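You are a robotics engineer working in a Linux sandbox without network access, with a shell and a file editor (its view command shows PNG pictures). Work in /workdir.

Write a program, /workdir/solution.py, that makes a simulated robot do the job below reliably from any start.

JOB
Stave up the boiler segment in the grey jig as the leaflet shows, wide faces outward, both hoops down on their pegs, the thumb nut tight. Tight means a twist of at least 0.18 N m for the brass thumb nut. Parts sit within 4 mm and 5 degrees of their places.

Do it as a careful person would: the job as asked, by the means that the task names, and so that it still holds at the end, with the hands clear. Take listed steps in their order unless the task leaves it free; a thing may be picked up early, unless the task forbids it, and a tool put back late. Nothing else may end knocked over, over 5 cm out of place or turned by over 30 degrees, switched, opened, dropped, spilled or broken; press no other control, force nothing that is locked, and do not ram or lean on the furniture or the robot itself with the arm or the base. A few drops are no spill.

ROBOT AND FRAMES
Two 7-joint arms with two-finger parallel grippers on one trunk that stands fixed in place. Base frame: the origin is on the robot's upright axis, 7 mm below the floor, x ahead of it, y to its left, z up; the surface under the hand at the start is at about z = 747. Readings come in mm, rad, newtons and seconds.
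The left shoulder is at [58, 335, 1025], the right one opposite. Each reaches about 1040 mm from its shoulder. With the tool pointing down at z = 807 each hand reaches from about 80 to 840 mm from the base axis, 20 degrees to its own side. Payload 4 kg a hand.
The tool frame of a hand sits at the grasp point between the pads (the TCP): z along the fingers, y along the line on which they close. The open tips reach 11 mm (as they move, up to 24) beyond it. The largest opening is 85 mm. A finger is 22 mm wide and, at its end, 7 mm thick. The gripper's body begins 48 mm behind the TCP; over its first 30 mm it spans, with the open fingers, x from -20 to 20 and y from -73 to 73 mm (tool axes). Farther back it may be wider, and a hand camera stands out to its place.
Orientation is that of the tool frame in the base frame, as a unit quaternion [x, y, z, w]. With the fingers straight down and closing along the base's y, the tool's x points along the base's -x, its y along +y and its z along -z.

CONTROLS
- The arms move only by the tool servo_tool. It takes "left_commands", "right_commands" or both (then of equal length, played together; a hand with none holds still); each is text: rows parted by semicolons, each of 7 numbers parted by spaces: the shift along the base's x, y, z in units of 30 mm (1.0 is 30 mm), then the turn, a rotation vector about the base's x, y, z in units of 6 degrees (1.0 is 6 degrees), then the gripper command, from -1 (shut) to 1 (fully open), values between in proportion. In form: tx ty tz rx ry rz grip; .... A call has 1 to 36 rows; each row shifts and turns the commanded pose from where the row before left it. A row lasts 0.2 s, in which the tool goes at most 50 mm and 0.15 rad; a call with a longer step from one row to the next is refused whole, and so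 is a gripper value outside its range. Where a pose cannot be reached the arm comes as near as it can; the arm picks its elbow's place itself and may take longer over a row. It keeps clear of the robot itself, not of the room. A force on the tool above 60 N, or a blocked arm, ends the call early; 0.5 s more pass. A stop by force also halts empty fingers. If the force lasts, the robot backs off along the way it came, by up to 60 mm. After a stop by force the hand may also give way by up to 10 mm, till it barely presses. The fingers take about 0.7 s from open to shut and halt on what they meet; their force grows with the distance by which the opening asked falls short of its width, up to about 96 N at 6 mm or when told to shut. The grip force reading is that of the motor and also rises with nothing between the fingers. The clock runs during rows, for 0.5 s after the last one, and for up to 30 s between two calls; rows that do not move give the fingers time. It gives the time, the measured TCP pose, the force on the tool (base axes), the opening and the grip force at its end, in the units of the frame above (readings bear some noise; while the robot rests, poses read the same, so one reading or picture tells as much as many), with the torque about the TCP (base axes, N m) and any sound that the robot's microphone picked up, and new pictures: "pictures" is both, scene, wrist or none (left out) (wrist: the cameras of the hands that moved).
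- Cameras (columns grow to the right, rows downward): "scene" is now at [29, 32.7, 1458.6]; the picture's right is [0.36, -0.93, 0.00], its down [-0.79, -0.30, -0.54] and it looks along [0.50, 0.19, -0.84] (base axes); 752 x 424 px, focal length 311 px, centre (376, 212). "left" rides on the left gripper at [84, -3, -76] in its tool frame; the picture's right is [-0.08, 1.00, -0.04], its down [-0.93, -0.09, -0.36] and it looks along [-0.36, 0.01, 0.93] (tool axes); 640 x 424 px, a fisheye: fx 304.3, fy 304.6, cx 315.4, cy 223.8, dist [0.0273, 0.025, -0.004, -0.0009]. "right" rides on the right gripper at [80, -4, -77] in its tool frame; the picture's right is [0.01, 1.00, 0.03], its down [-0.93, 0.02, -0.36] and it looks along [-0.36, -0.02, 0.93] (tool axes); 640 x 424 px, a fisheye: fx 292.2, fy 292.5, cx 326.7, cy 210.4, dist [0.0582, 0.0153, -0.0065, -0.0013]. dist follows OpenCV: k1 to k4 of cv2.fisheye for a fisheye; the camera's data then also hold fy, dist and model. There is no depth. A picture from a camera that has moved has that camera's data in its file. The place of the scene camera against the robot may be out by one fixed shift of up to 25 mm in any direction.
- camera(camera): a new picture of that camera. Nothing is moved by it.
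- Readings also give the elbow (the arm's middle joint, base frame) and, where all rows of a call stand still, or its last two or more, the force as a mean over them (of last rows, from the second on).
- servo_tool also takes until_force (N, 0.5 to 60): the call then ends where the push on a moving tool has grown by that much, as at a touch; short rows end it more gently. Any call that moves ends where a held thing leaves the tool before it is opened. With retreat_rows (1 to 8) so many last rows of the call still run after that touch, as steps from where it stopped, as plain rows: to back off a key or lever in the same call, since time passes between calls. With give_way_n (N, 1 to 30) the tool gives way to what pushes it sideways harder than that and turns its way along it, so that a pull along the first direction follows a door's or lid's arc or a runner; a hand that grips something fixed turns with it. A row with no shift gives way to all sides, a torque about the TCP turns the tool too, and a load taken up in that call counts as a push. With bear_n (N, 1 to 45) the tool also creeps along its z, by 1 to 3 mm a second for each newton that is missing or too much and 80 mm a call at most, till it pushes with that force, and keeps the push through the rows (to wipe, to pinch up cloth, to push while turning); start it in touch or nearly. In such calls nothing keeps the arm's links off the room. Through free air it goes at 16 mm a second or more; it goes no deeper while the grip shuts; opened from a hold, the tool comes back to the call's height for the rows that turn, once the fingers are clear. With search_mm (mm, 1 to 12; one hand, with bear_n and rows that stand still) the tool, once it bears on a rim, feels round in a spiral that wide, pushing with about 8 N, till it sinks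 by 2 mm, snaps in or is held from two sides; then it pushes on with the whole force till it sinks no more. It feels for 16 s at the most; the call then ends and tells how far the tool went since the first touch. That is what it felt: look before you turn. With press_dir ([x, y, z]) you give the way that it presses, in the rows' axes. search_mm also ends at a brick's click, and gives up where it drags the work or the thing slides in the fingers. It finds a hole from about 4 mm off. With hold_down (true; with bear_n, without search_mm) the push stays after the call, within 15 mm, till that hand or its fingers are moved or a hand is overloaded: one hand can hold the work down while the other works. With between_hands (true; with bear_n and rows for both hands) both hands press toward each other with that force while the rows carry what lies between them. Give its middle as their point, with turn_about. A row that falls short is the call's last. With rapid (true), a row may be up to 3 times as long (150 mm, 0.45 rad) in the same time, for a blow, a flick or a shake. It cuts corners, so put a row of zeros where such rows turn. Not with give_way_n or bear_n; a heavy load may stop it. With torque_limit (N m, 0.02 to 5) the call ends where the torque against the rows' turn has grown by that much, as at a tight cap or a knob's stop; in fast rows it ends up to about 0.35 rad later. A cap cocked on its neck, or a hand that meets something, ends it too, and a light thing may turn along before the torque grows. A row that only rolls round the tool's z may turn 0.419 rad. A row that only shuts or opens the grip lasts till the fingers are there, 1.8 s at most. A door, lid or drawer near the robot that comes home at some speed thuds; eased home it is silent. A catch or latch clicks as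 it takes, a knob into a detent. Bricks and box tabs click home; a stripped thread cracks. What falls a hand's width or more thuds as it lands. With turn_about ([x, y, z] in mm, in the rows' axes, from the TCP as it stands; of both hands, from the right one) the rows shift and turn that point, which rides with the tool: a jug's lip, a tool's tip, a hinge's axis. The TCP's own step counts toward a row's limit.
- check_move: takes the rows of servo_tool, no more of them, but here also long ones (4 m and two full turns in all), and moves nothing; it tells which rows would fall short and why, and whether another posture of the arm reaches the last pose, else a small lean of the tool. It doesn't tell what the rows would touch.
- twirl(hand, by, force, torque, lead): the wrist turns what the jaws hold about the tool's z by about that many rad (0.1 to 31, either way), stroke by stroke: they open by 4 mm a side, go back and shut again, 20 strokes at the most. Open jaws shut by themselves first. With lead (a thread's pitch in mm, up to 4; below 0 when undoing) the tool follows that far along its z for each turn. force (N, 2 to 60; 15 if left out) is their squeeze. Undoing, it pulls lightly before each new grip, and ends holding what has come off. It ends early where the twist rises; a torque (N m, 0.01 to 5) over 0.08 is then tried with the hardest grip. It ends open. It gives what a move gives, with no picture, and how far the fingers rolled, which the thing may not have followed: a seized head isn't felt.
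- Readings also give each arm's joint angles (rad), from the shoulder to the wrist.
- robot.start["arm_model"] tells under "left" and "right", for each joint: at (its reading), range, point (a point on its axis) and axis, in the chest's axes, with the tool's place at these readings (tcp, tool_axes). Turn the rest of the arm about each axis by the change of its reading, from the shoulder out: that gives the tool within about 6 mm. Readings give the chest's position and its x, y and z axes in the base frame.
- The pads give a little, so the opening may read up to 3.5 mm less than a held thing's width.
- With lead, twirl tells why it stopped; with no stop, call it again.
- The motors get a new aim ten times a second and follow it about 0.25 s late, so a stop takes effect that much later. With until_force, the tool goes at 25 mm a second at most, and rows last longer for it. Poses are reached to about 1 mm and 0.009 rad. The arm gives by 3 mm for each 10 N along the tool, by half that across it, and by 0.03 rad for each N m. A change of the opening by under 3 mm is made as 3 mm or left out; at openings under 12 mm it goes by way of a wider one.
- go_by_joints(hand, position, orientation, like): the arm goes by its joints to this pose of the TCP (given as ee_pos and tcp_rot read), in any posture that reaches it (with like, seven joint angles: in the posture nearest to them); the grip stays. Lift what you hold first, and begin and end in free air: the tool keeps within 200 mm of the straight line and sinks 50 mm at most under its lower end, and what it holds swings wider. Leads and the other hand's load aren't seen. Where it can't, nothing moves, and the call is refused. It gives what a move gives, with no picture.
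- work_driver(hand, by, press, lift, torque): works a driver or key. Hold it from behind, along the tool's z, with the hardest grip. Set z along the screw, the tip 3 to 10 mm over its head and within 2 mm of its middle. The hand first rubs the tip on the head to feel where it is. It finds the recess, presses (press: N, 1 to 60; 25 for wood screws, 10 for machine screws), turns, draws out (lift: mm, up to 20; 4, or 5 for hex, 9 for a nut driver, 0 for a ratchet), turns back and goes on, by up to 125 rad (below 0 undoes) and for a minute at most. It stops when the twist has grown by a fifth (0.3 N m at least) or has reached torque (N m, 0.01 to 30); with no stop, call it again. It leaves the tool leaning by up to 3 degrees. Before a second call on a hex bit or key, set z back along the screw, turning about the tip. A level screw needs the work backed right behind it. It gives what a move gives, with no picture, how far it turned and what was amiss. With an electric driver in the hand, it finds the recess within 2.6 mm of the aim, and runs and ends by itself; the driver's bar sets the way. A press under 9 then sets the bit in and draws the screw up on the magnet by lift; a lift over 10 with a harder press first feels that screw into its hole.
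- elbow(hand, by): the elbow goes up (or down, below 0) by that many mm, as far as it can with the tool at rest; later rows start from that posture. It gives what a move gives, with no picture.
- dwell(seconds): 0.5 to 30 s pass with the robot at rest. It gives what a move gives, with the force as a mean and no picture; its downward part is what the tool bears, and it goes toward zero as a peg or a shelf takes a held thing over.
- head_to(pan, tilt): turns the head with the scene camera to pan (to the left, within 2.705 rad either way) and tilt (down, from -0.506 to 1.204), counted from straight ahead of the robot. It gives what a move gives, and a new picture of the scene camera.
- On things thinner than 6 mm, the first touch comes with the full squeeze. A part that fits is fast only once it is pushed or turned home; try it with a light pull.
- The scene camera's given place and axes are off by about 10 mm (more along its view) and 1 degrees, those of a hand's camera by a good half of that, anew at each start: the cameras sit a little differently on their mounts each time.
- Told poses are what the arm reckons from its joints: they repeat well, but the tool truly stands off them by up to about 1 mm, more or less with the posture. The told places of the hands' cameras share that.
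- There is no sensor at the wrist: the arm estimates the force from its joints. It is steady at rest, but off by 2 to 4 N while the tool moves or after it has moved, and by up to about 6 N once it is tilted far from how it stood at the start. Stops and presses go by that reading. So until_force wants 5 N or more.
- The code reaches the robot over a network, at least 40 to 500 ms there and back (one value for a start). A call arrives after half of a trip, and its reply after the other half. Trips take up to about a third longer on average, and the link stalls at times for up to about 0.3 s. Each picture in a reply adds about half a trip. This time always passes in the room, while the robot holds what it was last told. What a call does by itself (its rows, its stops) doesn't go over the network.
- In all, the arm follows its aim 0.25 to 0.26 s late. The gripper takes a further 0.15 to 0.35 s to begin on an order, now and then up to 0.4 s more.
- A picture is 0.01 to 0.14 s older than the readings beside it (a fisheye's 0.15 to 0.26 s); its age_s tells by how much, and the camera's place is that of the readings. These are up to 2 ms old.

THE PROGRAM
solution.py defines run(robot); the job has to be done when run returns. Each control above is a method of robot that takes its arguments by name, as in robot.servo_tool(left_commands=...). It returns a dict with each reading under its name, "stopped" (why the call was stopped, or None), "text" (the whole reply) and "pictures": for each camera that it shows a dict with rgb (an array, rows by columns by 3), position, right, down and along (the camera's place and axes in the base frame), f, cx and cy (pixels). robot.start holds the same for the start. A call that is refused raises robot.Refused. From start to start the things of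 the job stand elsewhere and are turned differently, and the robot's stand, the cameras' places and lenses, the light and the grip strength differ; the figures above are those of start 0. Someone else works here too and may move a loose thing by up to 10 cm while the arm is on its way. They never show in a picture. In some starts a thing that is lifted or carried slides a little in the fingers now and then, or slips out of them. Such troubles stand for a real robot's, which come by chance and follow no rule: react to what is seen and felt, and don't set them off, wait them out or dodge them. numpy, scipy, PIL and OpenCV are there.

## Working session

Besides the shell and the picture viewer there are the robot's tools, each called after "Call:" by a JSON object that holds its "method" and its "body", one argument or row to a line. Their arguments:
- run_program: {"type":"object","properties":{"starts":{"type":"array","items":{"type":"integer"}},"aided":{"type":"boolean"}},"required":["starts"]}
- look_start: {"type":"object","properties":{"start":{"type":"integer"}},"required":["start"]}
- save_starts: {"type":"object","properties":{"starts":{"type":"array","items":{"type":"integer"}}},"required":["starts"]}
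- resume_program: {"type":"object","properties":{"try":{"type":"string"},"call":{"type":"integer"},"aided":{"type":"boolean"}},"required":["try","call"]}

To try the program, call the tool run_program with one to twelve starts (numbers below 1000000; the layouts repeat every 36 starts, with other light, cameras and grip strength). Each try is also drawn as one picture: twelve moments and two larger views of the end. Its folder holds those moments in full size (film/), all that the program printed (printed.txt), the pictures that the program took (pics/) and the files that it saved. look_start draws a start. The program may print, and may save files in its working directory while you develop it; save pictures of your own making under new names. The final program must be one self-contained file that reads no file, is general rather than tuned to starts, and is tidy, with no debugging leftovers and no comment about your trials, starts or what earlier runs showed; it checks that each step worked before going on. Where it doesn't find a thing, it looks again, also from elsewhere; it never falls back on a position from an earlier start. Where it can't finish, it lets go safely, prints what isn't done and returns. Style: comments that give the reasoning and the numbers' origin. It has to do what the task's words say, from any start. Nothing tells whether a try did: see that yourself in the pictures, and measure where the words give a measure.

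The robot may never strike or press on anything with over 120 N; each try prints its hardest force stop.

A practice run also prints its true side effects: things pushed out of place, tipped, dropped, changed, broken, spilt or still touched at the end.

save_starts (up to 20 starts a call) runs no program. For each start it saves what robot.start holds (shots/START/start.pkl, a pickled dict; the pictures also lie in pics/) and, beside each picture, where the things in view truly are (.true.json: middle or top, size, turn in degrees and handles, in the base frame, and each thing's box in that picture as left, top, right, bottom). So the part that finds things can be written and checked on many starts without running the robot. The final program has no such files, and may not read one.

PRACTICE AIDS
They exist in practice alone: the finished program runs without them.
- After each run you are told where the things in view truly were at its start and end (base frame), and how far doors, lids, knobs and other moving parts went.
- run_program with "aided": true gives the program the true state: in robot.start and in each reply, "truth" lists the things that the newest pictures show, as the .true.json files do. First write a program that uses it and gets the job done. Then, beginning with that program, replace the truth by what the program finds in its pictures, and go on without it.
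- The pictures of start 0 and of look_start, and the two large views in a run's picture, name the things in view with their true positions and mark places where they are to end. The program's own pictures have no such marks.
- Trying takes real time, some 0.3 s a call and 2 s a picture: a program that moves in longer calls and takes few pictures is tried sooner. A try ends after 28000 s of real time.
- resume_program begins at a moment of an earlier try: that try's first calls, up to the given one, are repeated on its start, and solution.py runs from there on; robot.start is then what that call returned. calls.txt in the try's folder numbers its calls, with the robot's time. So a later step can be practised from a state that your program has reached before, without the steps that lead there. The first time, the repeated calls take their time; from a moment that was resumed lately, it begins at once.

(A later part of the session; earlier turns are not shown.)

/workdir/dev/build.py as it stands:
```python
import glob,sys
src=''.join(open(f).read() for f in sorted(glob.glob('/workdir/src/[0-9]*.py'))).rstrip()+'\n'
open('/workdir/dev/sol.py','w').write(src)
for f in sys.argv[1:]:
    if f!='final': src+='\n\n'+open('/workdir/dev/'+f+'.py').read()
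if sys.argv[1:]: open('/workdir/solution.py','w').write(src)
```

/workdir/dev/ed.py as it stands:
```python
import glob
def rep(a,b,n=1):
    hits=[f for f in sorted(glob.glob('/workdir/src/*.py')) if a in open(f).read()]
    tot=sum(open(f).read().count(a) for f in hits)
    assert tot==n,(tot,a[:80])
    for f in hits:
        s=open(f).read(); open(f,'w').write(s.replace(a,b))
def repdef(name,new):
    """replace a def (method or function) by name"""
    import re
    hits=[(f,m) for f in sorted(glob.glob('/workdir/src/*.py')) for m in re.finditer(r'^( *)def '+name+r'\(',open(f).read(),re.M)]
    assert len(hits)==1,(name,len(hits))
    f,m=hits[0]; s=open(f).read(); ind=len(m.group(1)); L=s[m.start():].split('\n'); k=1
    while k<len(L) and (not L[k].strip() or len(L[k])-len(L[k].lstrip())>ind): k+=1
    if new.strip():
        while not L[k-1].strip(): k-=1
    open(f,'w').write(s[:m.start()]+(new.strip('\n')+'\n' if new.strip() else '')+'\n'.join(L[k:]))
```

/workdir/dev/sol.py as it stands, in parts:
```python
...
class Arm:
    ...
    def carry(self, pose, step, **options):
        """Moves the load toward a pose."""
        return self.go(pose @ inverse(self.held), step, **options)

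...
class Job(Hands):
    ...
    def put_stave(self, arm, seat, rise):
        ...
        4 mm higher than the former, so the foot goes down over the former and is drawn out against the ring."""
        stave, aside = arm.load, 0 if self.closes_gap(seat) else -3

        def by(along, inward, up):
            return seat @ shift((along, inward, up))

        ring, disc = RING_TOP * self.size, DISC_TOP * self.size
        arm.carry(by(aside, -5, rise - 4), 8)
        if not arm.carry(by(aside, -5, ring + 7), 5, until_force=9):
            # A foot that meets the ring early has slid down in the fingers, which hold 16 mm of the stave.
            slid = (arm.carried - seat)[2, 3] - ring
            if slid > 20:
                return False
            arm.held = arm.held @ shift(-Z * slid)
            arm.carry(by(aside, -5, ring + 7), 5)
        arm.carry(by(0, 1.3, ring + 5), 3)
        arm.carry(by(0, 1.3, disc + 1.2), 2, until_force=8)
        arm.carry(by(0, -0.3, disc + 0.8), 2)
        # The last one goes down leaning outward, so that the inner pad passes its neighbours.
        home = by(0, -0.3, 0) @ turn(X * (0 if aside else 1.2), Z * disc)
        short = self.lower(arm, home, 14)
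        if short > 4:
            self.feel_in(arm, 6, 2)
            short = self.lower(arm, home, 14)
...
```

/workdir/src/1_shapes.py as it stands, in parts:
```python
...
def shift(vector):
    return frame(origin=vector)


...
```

```bash
cd /workdir/dev; cat > /tmp/t.py <<'EOF'
from ed import *
rep('''        if not arm.carry(by(aside, -5, ring + 7), 5, until_force=9):
            # A foot that meets the ring early has slid down in the fingers, which hold 16 mm of the stave.
            slid = (arm.carried - seat)[2, 3] - ring
            if slid > 20:
                return False
            arm.held = arm.held @ shift(-Z * slid)
            arm.carry(by(aside, -5, ring + 7), 5)
''','''        # A touch on the ring tells how far the stave has slid down in the fingers, which hold 16 mm of it.
        if arm.carry(by(aside, -5, ring + 20), 5, until_force=9):
            arm.carry(by(aside, -5, ring - 8), 2.5, until_force=7)
        if (slid := (arm.carried - seat)[2, 3] - ring) > 20:
            return False
        arm.held = arm.held @ shift(-Z * slid)
        arm.carry(by(aside, -5, ring + 7), 5)
''')
EOF
python3 - < /tmp/t.py; python3 build.py hooks; sed -n 150,330p ../src/1_shapes.py
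```

```text
    def hides(self, points, eye, skin):
        """Which points' lines of sight pass through the solid, less a skin of this thickness."""
        def span(room, rate):
            ratio = room / np.where(np.abs(rate) < 1e-9, 1e-9, rate)
            return np.where(rate <= -1e-9, ratio, 0).max(1), np.where(rate > -1e-9, ratio, 1).min(1)

        sight = eye - points
        depth, rate = (points[:, :2] - self.at) @ self.normals.T, sight[:, :2] @ self.normals.T
        enter, leave = span(np.c_[self.offsets - depth, self.top - points[:, 2], points[:, 2] - self.bottom] - skin,
                            np.c_[rate, sight[:, 2], -sight[:, 2]])
        hidden = enter < leave
        if self.hole:
            hole_in, hole_out = span(self.hole + skin - depth, rate)
            hidden &= (enter < hole_in) | (leave > hole_out)
        return hidden

    def distance(self, points):
        """How far points lie outside the solid (negative inside)."""
        flat = points[..., :2] - self.at
        if len(self.corners) == 4:
            beyond = np.abs(flat) - np.abs(self.corners).max(0)
            across = norm(np.maximum(beyond, 0)) + np.minimum(beyond.max(-1), 0)
        else:
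            radius = norm(flat)
            across = radius - norm(self.corners[0])
            if self.hole:
                across = np.maximum(across, self.hole - radius)
        along = np.maximum(points[..., 2] - self.top, self.bottom - points[..., 2])
        return np.hypot(np.maximum(across, 0), np.maximum(along, 0)) + np.minimum(np.maximum(across, along), 0)


class Ridge(Solid):
    """A slat of which only the two long edges of its top are looked for."""

    def edges(self, eye):
        return np.array([(part * x, y, self.top, *X) for x, y in self.corners[1:3]
                         for part in np.linspace(-0.8, 0.8, 8)])


class Shape:
    """A kind of thing. It looks the same again after a turn by `period` about its z (0: it is round)."""

    def __init__(self, name, period, solids):
        self.name, self.period, self.solids = name, period, solids
        self.hull = np.vstack([solid.fixed_edges[:, :3] for solid in solids]
                              + [[*(corner + solid.at), z] for solid in solids
                                 for corner in solid.corners for z in (solid.bottom, solid.top)])
        self.height = self.hull[:, 2].max()
        self.middle = Z * (self.height + self.hull[:, 2].min()) / 2
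        self.extent = norm(self.hull - self.middle).max()


# The kit at its nominal size, as measured with calibrated close-up pictures. Origins lie at the
# middle of the underside; the jig's lies on top of its plate, with x toward a tall peg.
PLATE, RING_TOP, POST_TOP, STUD_TOP = 12.6, 15.7, 96.9, 114.7
PEG_CIRCLE, SHORT_PEG, TALL_PEG = 65.0, 28.2, 54.6
DISC_TOP, LUG = 11.6, 14.4
JIG = Shape("jig", 180, [
    Solid(-PLATE, 0, rectangle(76.7, 76.7)), Solid(0, RING_TOP, polygon(12, 52.8), hole=44.6),
    Solid(0, POST_TOP, 7.44), Solid(POST_TOP, STUD_TOP, 3.9),
    *(Solid(0, TALL_PEG, 4.53, at=(side * PEG_CIRCLE, 0)) for side in (1, -1)),
    *(Solid(0, SHORT_PEG, 4.53, at=(0, side * PEG_CIRCLE)) for side in (1, -1))])
FORMER = Shape("former", 0, [Solid(0.5, DISC_TOP - 0.8, 38.3, hole=7.94), Solid(DISC_TOP, 24.5, 13.85, hole=7.94)])
SLEEVE = Shape("sleeve", 0, [Solid(0, 51.0, 12.2, hole=7.96)])
NUT = Shape("thumb nut", 0, [Solid(0, 4.0, 8.3, hole=3.8), Solid(4.0, 17.1, 15.6, hole=3.8)])
HOOP = Shape("hoop", 180, [Solid(0, 13.0, polygon(12, 50.4), hole=44.8),
                           *(Solid(0, 13.0, rectangle(12.6, LUG / 2), at=(side * 60.7, 0)) for side in (1, -1))])
# The wide face of a stave looks toward its -y.
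STAVE = Shape("stave", 360, [Solid(0, 87.0, [(-11.35, -2.38), (11.35, -2.38), (10.05, 2.38), (-10.05, 2.38)])])
# Between neighbours of the same wood, nothing else of a stave stands out.
STAVE_TOP = Shape("stave", 360, [Ridge(STAVE.height - 0.1, STAVE.height, STAVE.solids[0].corners)])
# The upper end of a stave, from its top face alone to more than half of it.
STUBS = [Shape("stave", 360, [Solid(STAVE.height - length, STAVE.height, STAVE.solids[0].corners)])
         for length in (0.1, 14, 28, 52)]
RACK = Shape("rack", 180, [Solid(0, 14.7, rectangle(54.6, 33.8))])
SLOTS = [np.array([33.95 * column, 20.75 * row, 3.9]) for row in (-1, 1) for column in (-1, 0, 1)]
FULL_RACK = Shape("rack", 180, RACK.solids + [Solid(z, z + STAVE.height, rectangle(11, 2.38), at=(x, y))
                                              for x, y, z in SLOTS])
STICK = Shape("wax stick", 0, [Solid(0, 46.0, 5.5)])
# These are the same with either end up.
REVERSIBLE = (SLEEVE, HOOP, STAVE)


class Thing:
    """A shape at a pose. `size` is its scale against the nominal shape."""

    def __init__(self, shape, pose, size=1.0):
        self.shape, self.pose, self.size = shape, pose, size
        self.support = 0.0

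    def at(self, pose):
        return Thing(self.shape, pose, self.size)

    def world(self, points):
        return apply(self.pose, np.asarray(points) * self.size)

    def local(self, points):
        return (points - self.pose[:3, 3]) @ self.pose[:3, :3] / self.size

    @property
    def origin(self):
        return self.pose[:3, 3]

    @property
    def axis(self):
        return self.pose[:3, 2]

    @property
    def stands(self):
        return angle(self.axis, Z) < 7

    @property
    def middle(self):
        return self.world(self.shape.middle)

    @property
    def hull(self):
        return self.world(self.shape.hull)

    @property
    def end_for_end(self):
        return turn(Y * 180, self.shape.middle * self.size)

    def resting(self, attitude):
        """The pose with these axes in which the thing's middle is over the origin and it touches z = 0."""
        turned = self.at(frame(attitude[:3, :3]))
        return shift(-np.r_[turned.middle[:2], turned.hull[:, 2].min()]) @ turned.pose

    def hides(self, points, eye, skin=0.15):
        points, eye = self.local(points), self.local(eye)
        sight = unit(eye - points)
        hidden = np.zeros(len(points), bool)
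        for solid in self.shape.solids:
            away = solid.middle - eye
            near = ~hidden & (away @ away - (sight @ away) ** 2 < solid.extent ** 2)
            if near.any():
                hidden[near] = solid.hides(points[near], eye, skin)
        return hidden

    def edges(self, eye, others=()):
        """Points and tangents of the edges that can be seen from the eye."""
        rows = np.vstack([solid.edges(self.local(eye)) for solid in self.shape.solids])
        points, tangents = self.world(rows[:, :3]), rows[:, 3:] @ self.pose[:3, :3].T
        for thing in [self, *(other for other in others if other is not self)]:
            seen = ~thing.hides(points, eye)
            points, tangents = points[seen], tangents[seen]
        return points, tangents

    def distance(self, points):
        points = self.local(points)
        return self.size * np.min([solid.distance(points) for solid in self.shape.solids], axis=0)


# Half the width of a finger pad.
PAD = 11.0


def fingertip(opening):
    """How far the tips reach beyond the TCP: they swing on links of 57.5 mm, from 11 mm when open."""
    return np.sqrt(57.5 ** 2 - (opening / 2 - 5.5) ** 2) - 34.0


def finger_balls(opening):
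    """Both fingers as rows of centre and radius in the tool frame: pads of 22 x 7 mm, then the links."""
    tip, half = fingertip(opening), opening / 2
    balls = [(x, half + 3.5, tip - back, 3.6) for x in (-8, -4, 0, 4, 8) for back in (3, 8, 14, 20, 26, 32)]
    balls += [(x, half + out, tip - back, radius) for x in (-6, 6) for out, back, radius
              in ((7, 24, 5), (8, 33, 6), (9, 44, 8), (18, 47, 8), (26, 52, 8))]
    balls += [(x, (half + 26) * (1 - part) + 60 * part, (tip - 52) * (1 - part) - 72 * part, 10)
              for x in (-8, 8) for part in (0.3, 0.65, 1)]
    balls += [(x, (half + 9) * (1 - part) + 14 * part, (tip - 44) * (1 - part) - 77 * part, 8)
              for x in (-12, 12) for part in (0.2, 0.45, 0.7)]
    return np.vstack([balls, np.array(balls) * (1, -1, 1, 1)])


# Behind the fingers: the palm, the wrist, the camera on its bracket, and the plug opposite to it.
BODY_BALLS = np.array([(0, 0, -95, 40), (0, 0, -135, 46), (0, 0, -185, 50), (0, 0, -245, 50), (0, 0, -309, 60),
                       (86, 0, -86, 24), (62, 0, -112, 22), (50, 0, -160, 36), (-55, 0, -110, 22)], float)
```

Call:
{"method": "run_program", "body": {
  "starts": [5,24,8,30,31,33],
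  "aided": true
}}

```text
start 5: the program ran to its end; ended at 1106 s after 433 calls; force stops 0; side effects: none; picture: runs/026_start5/film.png
truly, at the start (base frame, mm): bossed former middle [541.0, 229.0, 746.0], turned 99.0 degrees; bossed former middle [443.0, 144.0, 746.0], turned -6.0 degrees; long spacer sleeve middle [667.0, 295.0, 760.0], turned 12.0 degrees; bevelled stave middle [722.0, 225.0, 783.0], turned -139.0 degrees; bevelled stave middle [695.0, 202.0, 783.0], turned -139.0 degrees; bevelled stave middle [668.0, 178.0, 783.0], turned -139.0 degrees; bevelled stave middle [751.0, 192.0, 783.0], turned -139.0 degrees; bevelled stave middle [724.0, 169.0, 783.0], turned -139.0 degrees; bevelled stave middle [697.0, 145.0, 783.0], turned -139.0 degrees; bevelled stave middle [455.0, -9.0, 783.0], turned -139.0 degrees; bevelled stave middle [428.0, -33.0, 783.0], turned -139.0 degrees; bevelled stave middle [401.0, -57.0, 783.0], turned -139.0 degrees; bevelled stave middle [483.0, -42.0, 783.0], turned -139.0 degrees; bevelled stave middle [457.0, -66.0, 783.0], turned -139.0 degrees; bevelled stave middle [430.0, -90.0, 783.0], turned -139.0 degrees; clamping hoop middle [775.0, 56.0, 740.0], turned -137.0 degrees
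truly, at the end (base frame, mm): bossed former middle [583.0, 61.0, 840.0], turned 29.0 degrees; bevelled stave middle [624.0, 46.0, 793.0], turned 71.0 degrees; bevelled stave middle [616.0, 89.0, 793.0], turned 130.0 degrees; bevelled stave middle [554.0, 93.0, 793.0], turned -139.0 degrees; bevelled stave middle [597.0, 101.0, 793.0], turned 161.0 degrees; bevelled stave middle [625.0, 69.0, 793.0], turned 101.0 degrees; bevelled stave middle [575.0, 103.0, 793.0], turned -169.0 degrees; bevelled stave middle [612.0, 28.0, 793.0], turned 41.0 degrees; bevelled stave middle [592.0, 18.0, 793.0], turned 12.0 degrees; bevelled stave middle [551.0, 32.0, 793.0], turned -50.0 degrees; bevelled stave middle [569.0, 19.0, 793.0], turned -19.0 degrees; bevelled stave middle [540.0, 52.0, 793.0], turned -79.0 degrees; bevelled stave middle [542.0, 74.0, 793.0], turned -109.0 degrees; clamping hoop middle [583.0, 60.0, 813.0], turned -138.0 degrees; clamping hoop middle [583.0, 60.0, 786.0], turned -49.0 degrees; brass thumb nut middle [583.0, 60.0, 862.0], turned 5.0 degrees

start 24: the program ran to its end; ended at 1657 s after 613 calls; force stops 0; side effects: none; picture: runs/026_start24/film.png
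truly, at the start (base frame, mm): bossed former middle [614.0, 292.0, 762.0], turned -43.0 degrees; bossed former middle [426.0, 10.0, 762.0], turned -175.0 degrees; long spacer sleeve middle [749.0, 1.0, 775.0], turned -58.0 degrees; bevelled stave middle [762.0, 284.0, 798.0], turned -129.0 degrees; bevelled stave middle [740.0, 256.0, 798.0], turned -129.0 degrees; bevelled stave middle [718.0, 229.0, 798.0], turned -129.0 degrees; bevelled stave middle [795.0, 257.0, 798.0], turned -129.0 degrees; bevelled stave middle [773.0, 229.0, 798.0], turned -129.0 degrees; bevelled stave middle [751.0, 202.0, 798.0], turned -129.0 degrees; bevelled stave middle [539.0, 6.0, 798.0], turned -129.0 degrees; bevelled stave middle [517.0, -22.0, 798.0], turned -129.0 degrees; bevelled stave middle [495.0, -49.0, 798.0], turned -129.0 degrees; bevelled stave middle [572.0, -21.0, 798.0], turned -129.0 degrees; bevelled stave middle [550.0, -48.0, 798.0], turned -129.0 degrees; bevelled stave middle [528.0, -76.0, 798.0], turned -129.0 degrees; clamping hoop middle [854.0, 190.0, 756.0], turned -128.0 degrees
truly, at the end (base frame, mm): bossed former middle [653.0, 98.0, 854.0], turned -150.0 degrees; bevelled stave middle [693.0, 113.0, 808.0], turned 111.0 degrees; bevelled stave middle [680.0, 131.0, 808.0], turned 141.0 degrees; bevelled stave middle [620.0, 125.0, 808.0], turned -129.0 degrees; bevelled stave middle [695.0, 91.0, 808.0], turned 81.0 degrees; bevelled stave middle [659.0, 140.0, 808.0], turned 171.0 degrees; bevelled stave middle [638.0, 138.0, 808.0], turned -159.0 degrees; bevelled stave middle [686.0, 71.0, 808.0], turned 52.0 degrees; bevelled stave middle [611.0, 104.0, 808.0], turned -98.0 degrees; bevelled stave middle [613.0, 83.0, 808.0], turned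 -69.0 degrees; bevelled stave middle [626.0, 64.0, 808.0], turned -39.0 degrees; bevelled stave middle [669.0, 58.0, 808.0], turned 21.0 degrees; bevelled stave middle [647.0, 55.0, 808.0], turned -9.0 degrees; clamping hoop middle [653.0, 97.0, 799.0], turned 141.0 degrees; clamping hoop middle [653.0, 98.0, 826.0], turned -129.0 degrees; brass thumb nut middle [653.0, 98.0, 875.0], turned 25.0 degrees

start 8: the program ran to its end; ended at 1227 s after 513 calls; force stops 0; side effects: none; picture: runs/026_start8/film.png
truly, at the start (base frame, mm): bossed former middle [658.0, 326.0, 743.0], turned 153.0 degrees; bossed former middle [409.0, 111.0, 743.0], turned 9.0 degrees; long spacer sleeve middle [566.0, 289.0, 756.0], turned 57.0 degrees; bevelled stave middle [733.0, 281.0, 778.0], turned -133.0 degrees; bevelled stave middle [710.0, 256.0, 778.0], turned -133.0 degrees; bevelled stave middle [687.0, 232.0, 778.0], turned -133.0 degrees; bevelled stave middle [763.0, 253.0, 778.0], turned -133.0 degrees; bevelled stave middle [740.0, 228.0, 778.0], turned -133.0 degrees; bevelled stave middle [717.0, 204.0, 778.0], turned -133.0 degrees; bevelled stave middle [491.0, 19.0, 778.0], turned -133.0 degrees; bevelled stave middle [469.0, -6.0, 778.0], turned -133.0 degrees; bevelled stave middle [446.0, -30.0, 778.0], turned -133.0 degrees; bevelled stave middle [521.0, -9.0, 778.0], turned -133.0 degrees; bevelled stave middle [499.0, -33.0, 778.0], turned -133.0 degrees; bevelled stave middle [476.0, -58.0, 778.0], turned -133.0 degrees; clamping hoop middle [814.0, 142.0, 738.0], turned -106.0 degrees
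truly, at the end (base frame, mm): bossed former middle [612.0, 105.0, 831.0], turned 37.0 degrees; bevelled stave middle [639.0, 135.0, 787.0], turned 138.0 degrees; bevelled stave middle [650.0, 117.0, 787.0], turned 107.0 degrees; bevelled stave middle [573.0, 92.0, 787.0], turned -73.0 degrees; bevelled stave middle [621.0, 144.0, 787.0], turned 168.0 degrees; bevelled stave middle [600.0, 143.0, 787.0], turned -162.0 degrees; bevelled stave middle [651.0, 96.0, 787.0], turned 77.0 degrees; bevelled stave middle [642.0, 77.0, 787.0], turned 47.0 degrees; bevelled stave middle [624.0, 66.0, 787.0], turned 17.0 degrees; bevelled stave middle [582.0, 133.0, 787.0], turned 47.0 degrees; bevelled stave middle [572.0, 113.0, 787.0], turned -102.0 degrees; bevelled stave middle [584.0, 75.0, 787.0], turned -42.0 degrees; bevelled stave middle [602.0, 65.0, 787.0], turned -12.0 degrees; clamping hoop middle [612.0, 104.0, 805.0], turned -133.0 degrees; clamping hoop middle [611.0, 104.0, 779.0], turned 138.0 degrees; brass thumb nut middle [612.0, 105.0, 852.0], turned 180.0 degrees

start 30: the program ran to its end; ended at 2016 s after 723 calls; force stops 0; side effects: none; picture: runs/026_start30/film.png
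truly, at the start (base frame, mm): bossed former middle [425.0, 31.0, 757.0], turned -27.0 degrees; bossed former middle [367.0, -62.0, 757.0], turned -50.0 degrees; long spacer sleeve middle [509.0, 138.0, 771.0], turned 85.0 degrees; bevelled stave middle [756.0, 204.0, 794.0], turned -133.0 degrees; bevelled stave middle [732.0, 178.0, 794.0], turned -133.0 degrees; bevelled stave middle [708.0, 152.0, 794.0], turned -133.0 degrees; bevelled stave middle [788.0, 175.0, 794.0], turned -133.0 degrees; bevelled stave middle [764.0, 149.0, 794.0], turned -133.0 degrees; bevelled stave middle [740.0, 123.0, 794.0], turned -133.0 degrees; bevelled stave middle [513.0, -56.0, 794.0], turned -133.0 degrees; bevelled stave middle [489.0, -82.0, 794.0], turned -133.0 degrees; bevelled stave middle [465.0, -108.0, 794.0], turned -133.0 degrees; bevelled stave middle [545.0, -85.0, 794.0], turned -133.0 degrees; bevelled stave middle [521.0, -111.0, 794.0], turned -133.0 degrees; bevelled stave middle [497.0, -137.0, 794.0], turned -133.0 degrees; clamping hoop middle [868.0, 47.0, 751.0], turned -124.0 degrees
truly, at the end (base frame, mm): bossed former middle [425.0, 31.0, 757.0], turned -27.0 degrees; bossed former middle [634.0, 26.0, 771.0], turned -21.0 degrees; long spacer sleeve middle [634.0, 27.0, 811.0], turned 114.0 degrees; bevelled stave middle [675.0, 40.0, 804.0], turned 107.0 degrees; bevelled stave middle [663.0, 58.0, 804.0], turned 137.0 degrees; bevelled stave middle [592.0, 37.0, 804.0], turned -103.0 degrees; bevelled stave middle [644.0, 68.0, 804.0], turned 167.0 degrees; bevelled stave middle [681.0, 110.0, 747.0], turned 47.0 degrees; bevelled stave middle [621.0, 67.0, 804.0], turned -163.0 degrees; bevelled stave middle [666.0, -2.0, 804.0],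 turned 48.0 degrees; bevelled stave middle [647.0, -14.0, 804.0], turned 18.0 degrees; bevelled stave middle [592.0, 14.0, 804.0], turned -73.0 degrees; bevelled stave middle [605.0, -5.0, 804.0], turned -43.0 degrees; bevelled stave middle [676.0, 17.0, 804.0], turned 77.0 degrees; bevelled stave middle [625.0, -16.0, 804.0], turned -12.0 degrees; clamping hoop middle [868.0, 47.0, 751.0], turned -124.0 degrees
Stopped, since a stave could not be brought to its place. Not done: the staves, the upper former, the hoop on the short pegs, the hoop on the tall pegs, the thumb nut.

start 31: the program ran to its end; ended at 1116 s after 445 calls; force stops 0; side effects: none; picture: runs/026_start31/film.png
truly, at the start (base frame, mm): bossed former middle [326.0, -13.0, 747.0], turned 111.0 degrees; bossed former middle [343.0, -170.0, 747.0], turned -105.0 degrees; long spacer sleeve middle [599.0, 12.0, 760.0], turned 0.0 degrees; bevelled stave middle [413.0, 227.0, 782.0], turned -86.0 degrees; bevelled stave middle [415.0, 193.0, 782.0], turned -86.0 degrees; bevelled stave middle [418.0, 158.0, 782.0], turned -86.0 degrees; bevelled stave middle [455.0, 230.0, 782.0], turned -86.0 degrees; bevelled stave middle [457.0, 196.0, 782.0], turned -86.0 degrees; bevelled stave middle [460.0, 161.0, 782.0], turned -86.0 degrees; bevelled stave middle [439.0, -128.0, 782.0], turned -86.0 degrees; bevelled stave middle [442.0, -162.0, 782.0], turned -86.0 degrees; bevelled stave middle [444.0, -197.0, 782.0], turned -86.0 degrees; bevelled stave middle [481.0, -125.0, 782.0], turned -86.0 degrees; bevelled stave middle [484.0, -159.0, 782.0], turned -86.0 degrees; bevelled stave middle [486.0, -194.0, 782.0], turned -86.0 degrees; clamping hoop middle [549.0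, 197.0, 741.0], turned -96.0 degrees
truly, at the end (base frame, mm): bossed former middle [459.0, 18.0, 837.0], turned -75.0 degrees; bevelled stave middle [497.0, 0.0, 792.0], turned 64.0 degrees; bevelled stave middle [425.0, -6.0, 792.0], turned -55.0 degrees; bevelled stave middle [418.0, 14.0, 792.0], turned -85.0 degrees; bevelled stave middle [477.0, 55.0, 792.0], turned 154.0 degrees; bevelled stave middle [456.0, 60.0, 792.0], turned -176.0 degrees; bevelled stave middle [422.0, 36.0, 792.0], turned -116.0 degrees; bevelled stave middle [494.0, 41.0, 792.0], turned 124.0 degrees; bevelled stave middle [501.0, 21.0, 792.0], turned 95.0 degrees; bevelled stave middle [483.0, -17.0, 792.0], turned 34.0 degrees; bevelled stave middle [441.0, -20.0, 792.0], turned -25.0 degrees; bevelled stave middle [436.0, 53.0, 792.0], turned -146.0 degrees; bevelled stave middle [463.0, -24.0, 792.0], turned 4.0 degrees; clamping hoop middle [459.0, 17.0, 811.0], turned -86.0 degrees; clamping hoop middle [460.0, 18.0, 784.0], turned 4.0 degrees; brass thumb nut middle [459.0, 18.0, 859.0], turned -93.0 degrees

start 33: the program ran to its end; ended at 1214 s after 465 calls; force stops 0; side effects: none; picture: runs/026_start33/film.png
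truly, at the start (base frame, mm): bossed former middle [311.0, 512.0, 755.0], turned -7.0 degrees; bossed former middle [296.0, 154.0, 755.0], turned -33.0 degrees; long spacer sleeve middle [556.0, 301.0, 768.0], turned -166.0 degrees; bevelled stave middle [426.0, 523.0, 790.0], turned -93.0 degrees; bevelled stave middle [424.0, 489.0, 790.0], turned -93.0 degrees; bevelled stave middle [423.0, 455.0, 790.0], turned -93.0 degrees; bevelled stave middle [467.0, 521.0, 790.0], turned -93.0 degrees; bevelled stave middle [466.0, 487.0, 790.0], turned -93.0 degrees; bevelled stave middle [464.0, 453.0, 790.0], turned -93.0 degrees; bevelled stave middle [409.0, 167.0, 790.0], turned -93.0 degrees; bevelled stave middle [407.0, 133.0, 790.0], turned -93.0 degrees; bevelled stave middle [405.0, 99.0, 790.0], turned -93.0 degrees; bevelled stave middle [450.0, 165.0, 790.0], turned -93.0 degrees; bevelled stave middle [448.0, 131.0, 790.0], turned -93.0 degrees; bevelled stave middle [447.0, 97.0, 790.0], turned -93.0 degrees; clamping hoop middle [579.0, 499.0, 749.0], turned -92.0 degrees
truly, at the end (base frame, mm): bossed former middle [446.0, 310.0, 844.0], turned -8.0 degrees; bevelled stave middle [488.0, 308.0, 800.0], turned 88.0 degrees; bevelled stave middle [469.0, 345.0, 800.0], turned 147.0 degrees; bevelled stave middle [428.0, 347.0, 800.0], turned -153.0 degrees; bevelled stave middle [448.0, 351.0, 800.0], turned 177.0 degrees; bevelled stave middle [483.0, 329.0, 800.0], turned 118.0 degrees; bevelled stave middle [481.0, 287.0, 800.0], turned 57.0 degrees; bevelled stave middle [410.0, 292.0, 800.0], turned -66.0 degrees; bevelled stave middle [445.0, 269.0, 800.0], turned -3.0 degrees; bevelled stave middle [425.0, 275.0, 800.0], turned -32.0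 degrees; bevelled stave middle [412.0, 333.0, 800.0], turned -123.0 degrees; bevelled stave middle [405.0, 313.0, 800.0], turned -94.0 degrees; bevelled stave middle [466.0, 273.0, 800.0], turned 27.0 degrees; clamping hoop middle [446.0, 310.0, 791.0], turned 178.0 degrees; clamping hoop middle [447.0, 310.0, 818.0], turned -93.0 degrees; brass thumb nut middle [446.0, 310.0, 865.0], turned 174.0 degrees
```

```bash
cd /workdir/dev; ./sm 026 30; ./sm 026 24; ./sm 026 8 | head -20
```

```text
== 026_start30 2015.9 s cpu 645.12
 c0.75 c0.69 c0.51 c0.49 c0.47 c0.79 c0.78 c0.23 c0.22 c0.25 c0.78 c0.82 c0.61 c0.14 c0.14 c0.88 c0.33 c0.37 c0.16 c0.82 c0.3 c0.37 c0.37 c0.85 c0.84 c0.56 c0.74 c0.47 c0.31
#61 stave l24 c0.77 h (put_stave touch) low(0.2,0,0.5) c0.94
#80 stave l32 c1.0 h (put_stave touch) low(0.2,0.3,0.7) c0.88
#99 stave l8 c0.55 h (put_stave touch) low(-0.2,0.4,0.7) c0.92
#118 stave l16 c0.75 h (put_stave touch) low(-0.5,-0,0.5) c0.89
#137 stave l32 c0.92 (attempt heard: thud SLIP)
  LOST stave [-131. 4. 163.]
#191 stave r24 c0.96 h (put_stave touch) low(-0.3,0.9,11.8) FEEL[0.4, -0.4, -13.3] low(-0.5,0.3,0.3) c0.93
#213 stave l24 c0.61 h (put_stave touch) low(0.2,0.4,0.7) c0.7
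#233 stave l24 c0.9 h (put_stave touch) low(-0.1,-0.3,0.6) c0.65
#253 stave l24 c0.83 h (put_stave touch) low(0.8,0.1,0.6) c0.93
#272 stave l16 c0.62 h (put_stave touch) low(-0.5,0.1,0.6) c0.78
#291 stave l24 c0.93
  LOST stave [213. -30. 69.]
#320 stave l24 c0.98 h (put_stave touch) low(0.1,0,0.4) c0.97
#339 stave l8 c0.8 h (put_stave touch) low(0.3,0.1,0.5) c0.76
  DRAG stave
 (add touch) (add touch)
  LOST stave [-106. -65. 3.]
  DRAG stave
 (add touch)
  LOST stave [-106. -65. 3.]
  DRAG stave
 (add touch)
  LOST stave [-106. -65. 3.]
  DRAG stave
 (add touch)
  LOST stave [-106. -65. 3.]
  DRAG stave
 (add touch)
  LOST stave [-106. -65. 3.]
  DRAG stave
 (add touch) (add touch)
  LOST stave [-106. -65. 3.]
  DRAG stave
 (add touch)
  LOST stave [-106. -65. 3.]
  DRAG stave
 (add touch)
  LOST stave [-106. -65. 3.]
  DRAG stave
 (add touch)
  LOST stave [-106. -65. 3.]
  DRAG stave
 (add touch)
  LOST stave [-106. -65. 3.]
  DRAG stave
 (add touch) (add touch)
  LOST stave [-106. -65. 3.]
  DRAG stave
 (add touch) (add touch)
  LOST stave [-106. -65. 3.]
  DRAG stave
 (add touch)
  LOST stave [-106. -65. 3.]
  DRAG stave
 (add touch)
  LOST stave [-106. -65. 3.]
  PRINT Stopped, since a stave could not be brought to its place. Not done: the staves, the upper former, the hoop on the short pegs, the hoop on the tall pegs, the thumb n
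== 026_start24 1656.9 s cpu 229.32 ring0.53 ring0.68 ring0.68
 c0.8 c0.77 c0.53 c0.57 c0.53 c0.82 c0.86 c0.24 c0.22 c0.35 c0.9 c0.89 c0.64 c0.16 c0.12 c0.95 c0.34 c0.39 c0.49(-3.2,2.3,0.1,0,0,0) c0.79 c0.39 c0.42 c0.28 c0.7 c0.78 c0.47 c0.32 c0.56 c0.83
#61 stave l16 c0.77 h (put_stave touch) low(-0.4,0.8,0.5) c0.83
#80 stave l24 c0.88 h (put_stave touch) low(-0,0.9,0.7) c0.88
#99 stave l8 c0.66 h (put_stave touch) low(0.1,0.2,0.8) c0.86
#118 stave l16 c0.89 h (put_stave touch) low(0.2,0.2,0.6) c0.82
#137 stave l32 c0.61 h (put_stave touch) low(1.5,0.8,0.7) c0.96
#157 stave l24 c0.8 h (put_stave touch) low(-0.2,-0.1,0.7) c0.85
#176 stave l24 c0.79 h (put_stave touch) low(-0,0.2,0.8) c0.79
#196 stave l24 c0.68 h (put_stave touch) low(-0,-0.1,0.5) c0.81
#215 stave l16 c0.77 h (put_stave touch) low(0.3,0.4,0.7) c0.91
#234 stave l24 c0.81 h (put_stave touch) low(0.9,0.5,0.7) c0.71
#253 stave l24 c0.79 h (put_stave touch) low(0,0.3,0.3) c0.74
#272 stave l6 c0.69 (attempt SLIP)
  LOST stave [-143. -31. 69.]
#301 stave l6 c0.78
  LOST stave [-143. -32. 69.]
  I stave 0.36 > 0.27 [-293.2 3.7 14.2] z [-0.9 0.2 0. ] 
  I stave 0.41 > 0.27 [-292.3 -5.9 13. ] z [-0.9 0.1 0. ] 
  I stave 0.41 > 0.09 [-334.3 -47.8 60.1] z [0.0 0.0 1. ] 
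  I stave 0.38 > 0.1 [-330.8 -43.6 61.6] z [-0.3 0.3 0.9 ] 
  I stave 0.37 > 0.1 [-327.1 -47.8 48.7] z [-0.2 0.2 0.9] 
  I stave 0.41 > 0.17 [-297.3 -12.8 12.1] z [-0.9 0.1 0.0] 
#391 stave l18 RELAY(-100,-135,0) c0.95 h (set_down touch)
  I stave 0.0 > 0.01 [-89.6 -132.6 49.3] z [-0.0 0.0 1. ] 
  LOST stave [-100. -135. 45.]
#437 stave l45 RELAY(-200,-135,90) c0.74 (attempt touch) h (set_down touch)
#461 stave l0 c0.8 h (put_stave touch) low(-0,0.3,0.5) c0.72
#508 hoop r40 c0.86 h0.65 low(0,-0.7,2.5)
 press(0.9,1.6)
#552 hoop r10 c0.77 h0.58 low(-0.6,-0.2,27.1)
  I hoop 0.0 > 0.66 [-1.2 -0.2 103.2] z [0. -0.0 1. ] 
 press(0.8,1.6)
  I hoop 0.0 > 0.7 [-0.4 -0.1 77.2] z [-0. 0.0 1. ] 
#596 thumb l0 c0.76 h0.39 (put_nut touch) tw14.3 tw12.5 tw12.5 tw2.07! c0.7
== 026_start8 1226.6 s cpu 81.473 ring0.55 ring0.53 ring0.70 ring0.70
 c0.7 c0.74 c0.5 c0.34 c0.45 c0.77 c0.84 c0.19 c0.18 c0.25 c0.79 c0.81 c0.54 c0.12 c0.12 c0.87 c0.31 c0.32 c0.29 c0.8 c0.41 c0.45 c0.58(-3.1,-4.1,0.1,0,0,0) c0.33 c0.32 c0.8 c0.49 c0.36 c0.24
#60 stave l8 c0.43 h (put_stave touch) low(0.4,0.7,0.5) c0.96
#79 stave l16 c0.86 h (put_stave touch) low(0.3,0.2,0.3) c0.83
#98 stave l8 c0.77 h (put_stave touch) low(-0.2,0.1,0.6) c0.85
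#117 stave l8 c0.8 h (put_stave touch) low(-0.5,0,0.4) c0.91
#136 stave l8 c0.67 h (put_stave touch) low(-0.5,0.2,0.4) c0.92
#155 stave l24 c0.76 h (put_stave touch) low(0.3,-0.1,0.6) c0.88
#174 stave l24 c0.92 h (put_stave touch) low(-0.8,0.4,0.6) c0.83
#194 stave l16 c0.87 h (put_stave touch) low(0.4,0.1,0.7) c0.76
#213 stave l16 c0.81 h (put_stave touch) low(0.1,0.3,0.4) c0.95
#232 stave l16 c0.92 (attempt SLIP)
  LOST stave [210. -31. 127.]
#262 stave l8 c0.84 h (put_stave touch) low(-0.2,0.2,0.2) c0.88
#281 stave l24 c1.0 h (put_stave touch) low(-0.2,0.6,0.5) c1.0
#300 stave r45 RELAY(-100,-135,0) c0.62 (attempt touch) h TRUE1.3,0.9,-1.4 179/0 (set_down touch)
#327 stave l0 c0.75 h (put_stave touch) low(0.2,2,11.5) FEEL[-1.2, -0.9, -0.2] low(0.8,2.4,11.3) h (put_stave touch) low(-0.1,0.5,0.7) c0.67
  STRAIGHTEN 270 [0. -3.2 85.8]
#398 hoop l10 c0.72 h0.57(1,-0.3,-3.6,0,-1.3,0) low(-0.3,-0.7,49.7)
  I hoop 0.0 > 0.63 [-0.8 0.5 91.7] z [0.0 -0. 1. ] 
```

```bash
cd /workdir; grep -n 'DRAG' runs/026_start30/log.txt | head -3; awk '/DRAG/{n++} n>=1 && n<=2' runs/026_start30/log.txt | grep -v 'look_at\|aligned' | sed 's/ j \[[^]]*\]//' | cut -c1-220; echo; sed -n '/^#272 /,/^#308 /p' runs/026_start24/log.txt | grep -v 'look_at\|aligned' | sed 's/ j \[[^]]*\]//' | cut -c1-200;  grep 'INSPECT stave\|FOUND\|LOST' runs/026_start24/log.txt | cut -c1-150
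```

```text
546:DRAG stave
575:DRAG stave
605:DRAG stave
DRAG stave
#359 832.4 l servo drag/travel [688.6, 113.8, 787.6] F [1.9, -0.2, 1.6] w 0.0 49.1
#360 835.3 l servo add/drag [688.7, 112.9, 774.4] F [2.7, 2.8, 3.1] w 0.0 48.6 stopped in row 10 (left hand): touch
#361 837.9 l servo add/drag [671.1, 138.0, 774.8] F [0.5, 0.8, 2.0] w 0.0 49.5 stopped in row 9 (left hand): touch
#362 841.0 l servo add/rise_clear [671.5, 137.4, 905.7] F [2.2, 1.4, 0.6] w 0.0 49.1
LOST stave [-106.  -65.    3.]
INSPECT stave 0.74 > 0.68 [-92.7 -22.1   2.8] z [-0.04 -1.    0.  ] true (0.3, -0.1, 0.2) tilt 90/90
FOUND 0.68 [-92.7 -22.1   2.8] axes z [-0.04 -1.    0.  ]
DRAG stave
#384 918.6 l servo drag/travel [687.8, 113.5, 789.0] F [0.8, -1.3, -0.9] w 0.0 35.2
#385 919.7 l servo drag/travel [687.8, 113.4, 789.2] F [0.7, -1.3, -0.9] w 0.0 34.9
#386 922.8 l servo add/drag [687.7, 113.1, 775.5] F [0.1, 1.7, 1.5] w 0.0 34.4 stopped in row 11 (left hand): touch
#387 925.5 l servo add/drag [665.7, 152.8, 775.3] F [-0.2, 0.7, 1.5] w 0.0 35.0
#388 928.6 l servo add/rise_clear [665.8, 151.9, 905.6] F [0.6, 0.9, 0.9] w 0.0 34.6
LOST stave [-106.  -65.    3.]
INSPECT stave 0.73 > 0.7 [-92.7 -22.2   2.8] z [-0.04 -1.    0.  ] true (0.3, -0.1, 0.2) tilt 90/90
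FOUND 0.7 [-92.7 -22.2   2.8] axes z [-0.04 -1.    0.  ]

  confirm stave 0.74 [0.2, 0.3, 0.0, -0.2, 0.0, 0.5]
PICK stave left 0.55 tilt 6 at [-142.  -31.   49.] to [  0. -43.  13.]
#273 555.8 l servo pick/travel [717.1, 225.4, 893.9] F [-0.4, 1.0, 1.7] w 20.7 0.0
#274 555.8 l camer pick/view [717.1, 225.4, 893.9] F [-0.4, 1.0, 1.7] w 20.7 0.0
  confirm stave 0.69 [-0.6, 0.2, -0.1, 0.5, -0.1, -0.1]
#275 557.1 l servo attempt/pick [717.7, 226.1, 884.9] F [-0.1, -0.3, 1.4] w 20.7 0.1
#276 559.0 l servo attempt/pick [717.4, 226.1, 854.8] F [-1.6, -0.1, 1.9] w 20.7 0.0
#277 560.5 l servo pick/grip [717.3, 226.0, 854.7] F [-1.5, -0.2, 1.9] w 4.8 91.9
#278 562.1 l servo attempt/pick [717.4, 226.0, 874.8] F [-0.7, 0.5, 1.0] w 0.0 76.4 stopped in row 3 (left hand): the held thing left the tool; the commanded pose is now the measured one
#279 563.4 l servo check_load/grip [717.5, 226.0, 874.7] F [-0.8, 0.6, 0.9] w 10.7 0.1
#280 564.9 l servo add/rise_clear [717.1, 226.3, 907.7] F [-0.7, 1.6, 2.0] w 10.7 0.4
LOST stave [-143.  -31.   69.]
INSPECT stave 0.64 > 0.66 [-142.3  -31.9   48.8] z [-0.    0.01  1.  ] true (-0.7, 1.6, 0.8) tilt 0/0
FOUND 0.66 [-142.3  -31.9   48.8] axes z [-0.    0.01  1.  ]
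PICK stave left 0.52 tilt 6 at [-142.  -32.   49.] to [  0. -43.  13.]
#302 634.1 l servo pick/travel [716.6, 227.6, 895.9] F [-0.1, 0.3, 1.6] w 20.7 0.3
#303 634.1 l camer pick/view [716.6, 227.6, 895.9] F [-0.1, 0.3, 1.6] w 20.7 0.3
  confirm stave 0.78 [-0.8, 0.7, -0.1, 0.8, -0.1, 0.4]
#304 635.3 l servo attempt/pick [718.6, 227.1, 886.1] F [-1.2, -0.2, 1.4] w 20.7 0.4
#305 637.4 l servo attempt/pick [717.4, 225.5, 856.1] F [-0.5, -0.5, 1.3] w 20.4 0.1
#306 638.9 l servo pick/grip [717.2, 225.5, 855.8] F [-0.9, -0.4, 1.2] w 4.8 92.3
#307 640.2 l servo attempt/pick [716.7, 225.8, 876.3] F [-0.8, 0.1, 1.0] w 0.0 5.4
#308 641.5 l servo check_load/grip [716.7, 225.8, 875.8] F [-1.4, 0.3, 1.4] w 10.7 0.8
LOST stave [-143.  -31.   69.]
INSPECT stave 0.64 > 0.66 [-142.3  -31.9   48.8] z [-0.    0.01  1.  ] true (-0.7, 1.6, 0.8) tilt 0/0
FOUND 0.66 [-142.3  -31.9   48.8] axes z [-0.    0.01  1.  ]
LOST stave [-143.  -32.   69.]
INSPECT stave 0.36 > 0.27 [-293.2    3.7   14.2] z [-0.98  0.22  0.  ] 
INSPECT stave 0.41 > 0.27 [-292.3   -5.9   13. ] z [-0.99  0.11  0.  ] 
INSPECT stave 0.41 > 0.09 [-334.3  -47.8   60.1] z [0.04 0.05 1.  ] 
INSPECT stave 0.38 > 0.1 [-330.8  -43.6   61.6] z [-0.3   0.33  0.9 ] 
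INSPECT stave 0.37 > 0.1 [-327.1  -47.8   48.7] z [-0.24  0.24  0.94] 
INSPECT stave 0.41 > 0.17 [-297.3  -12.8   12.1] z [-0.99  0.13  0.01] 
INSPECT stave 0.75 > 0.74 [-103.8  -27.7   17.7] z [ 0.02 -1.    0.03] true (-0.8, 1.3, -0.1) tilt 92/88
FOUND 0.74 [-103.8  -27.7   17.7] axes z [ 0.02 -1.    0.03]
INSPECT stave 0.0 > 0.01 [ -89.6 -132.6   49.3] z [-0.06  0.02  1.  ] 
LOST stave [-100. -135.   45.]
INSPECT stave 0.66 > 0.61 [ -51.5 -129.8    2.5] z [0.02 1.   0.  ] true (-1.5, 0.9, 0.1) tilt 90/90
FOUND 0.61 [ -51.5 -129.8    2.5] axes z [0.02 1.   0.  ]
INSPECT stave 0.0 > 0.62 [-199.4 -134.    45.8] z [-0. -0.  1.] true (-1.1, 0.1, -0.2) tilt 0/0
```

```bash
cd /workdir/dev; cat build.py; wc -l exp.py exp2.py; cat exp.py | head -60; python3 show.py /tmp/a.png 026_30:376,378 2>&1 | tail -2; grep 'camer' ../runs/026_start30/log.txt | sed -n '/^#36[0-9] /,/^#384/p' | cut -c1-40 | head -12
```

```text
import glob,sys
src=''.join(open(f).read() for f in sorted(glob.glob('/workdir/src/[0-9]*.py'))).rstrip()+'\n'
open('/workdir/dev/sol.py','w').write(src)
for f in sys.argv[1:]:
    if f!='final': src+='\n\n'+open('/workdir/dev/'+f+'.py').read()
if sys.argv[1:]: open('/workdir/solution.py','w').write(src)
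  31 exp.py
  33 exp2.py
  64 total
def lay(job, stave, spot, yaw, lean):
    goal = job.top @ shift((*spot, 0)) @ turn(Z * yaw)
    plan = job.plan(stave, Errand(face_grips(job.size), [goal], 30)); arm = plan.arm
    job.pick(stave, plan)
    job.travel(arm, shift(20 * Z) @ goal @ inverse(arm.held))
    arm.carry(shift(2 * Z) @ goal @ turn(X * lean), 5)
    job.release(arm, 30, goal @ shift(Z * 2.4) @ turn(X * np.copysign(90, lean)))
    try: job.look_over(stave)
    except Lost as l: job.search_for(stave, l.place, [goal])
def _run0(robot):
    job = Job(robot); job.survey()
    staves = sorted(job.all(STAVE), key=lambda s: norm(s.origin[:2]))
    for stave, spot, yaw, lean in ((staves[0], (-110, -135), 90, 15), (staves[1], (10, -135), -90, -15)):
        lay(job, stave, spot, yaw, lean)
        for tilt, touch, ask in ((45, 1, 0), (45, 1, 20.5), (45, 0, 20.5), (30, 1, 20.5), (60, 1, 20.5), (45, 1, 18.5), (0, 1, 0), (15, 1, 0), (30, 1, 0)):
            size = job.size
            grips = [Grip(turn(Z * y) @ tips, 21.5 * size, 0, 11) for y in (90, -90) for tips in tilted_tips(PAD * np.cos(np.radians(90 - tilt)) - 2.5 * size, 45 * size, 90 - tilt)]
            grips += [g.moved(stave.end_for_end) for g in grips]
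            plan = job.plan(stave, Errand(grips, [stave.pose], 30)); arm = plan.arm
            if not arm: print('no plan', tilt); continue
            job.travel(arm, shift(40 * Z) @ stave.pose @ plan.grip.pose, plan.grip.opening)
            if not job.confirm(stave, arm.view()):
                job.search_for(stave, stave.middle, [stave.pose]); print('moved'); continue
            g = stave.pose @ plan.grip.pose
            arm.go(shift(8 * Z) @ g, 10); arm.go(shift(-6 * touch * Z) @ g, 1.5, until_force=6)
            z0, f0 = (arm.tool - g)[2, 3], arm.reading('contact_force')[2]
            arm.grip(ask); w1, f1, z1 = arm.width, arm.reading('finger_force'), (arm.tool - g)[2, 3]
            arm.nudge(12 * Z, 5, rest=5); w2, f2 = arm.width, arm.reading('finger_force')
            print('wide', 'up' if stave.pose[2, 1] < 0 else 'down', tilt, touch, ask, 'z %.1f F %.1f | w %.1f f %.0f z %.1f | w %.1f f %.0f' % (z0, f0, w1, f1, z1, w2, f2))
            arm.go(shift(1 * Z) @ g, 4, until_force=6); arm.grip(33); arm.nudge(30 * Z, 10)
            if w2 < max(ask + .4, 15): job.search_for(stave, stave.middle, [stave.pose])
#365 845.2 l camer aligned_view/view [60
#367 848.2 l camer aligned_view/view [64
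#369 854.3 l camer aligned_view/view [56
#371 857.8 l camer aligned_view/view [69
#373 860.4 l camer aligned_view/view [55
#375 863.0 l camer aligned_view/view [56
#377 891.7 l camer aligned_view/view [64
#379 895.6 l camer aligned_view/view [63
#381 900.8 l camer aligned_view/view [64
#383 905.5 l camer aligned_view/view [66
#391 932.8 l camer aligned_view/view [60
#393 935.9 l camer aligned_view/view [64
```

```bash
cd /workdir/dev; python3 show.py /tmp/a.png 026_30:377,381 2>&1 | tail -2; ls -la /tmp/a.png
```

```text
-rw-r--r-- 1 agent agent 344337 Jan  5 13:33 /tmp/a.png
```

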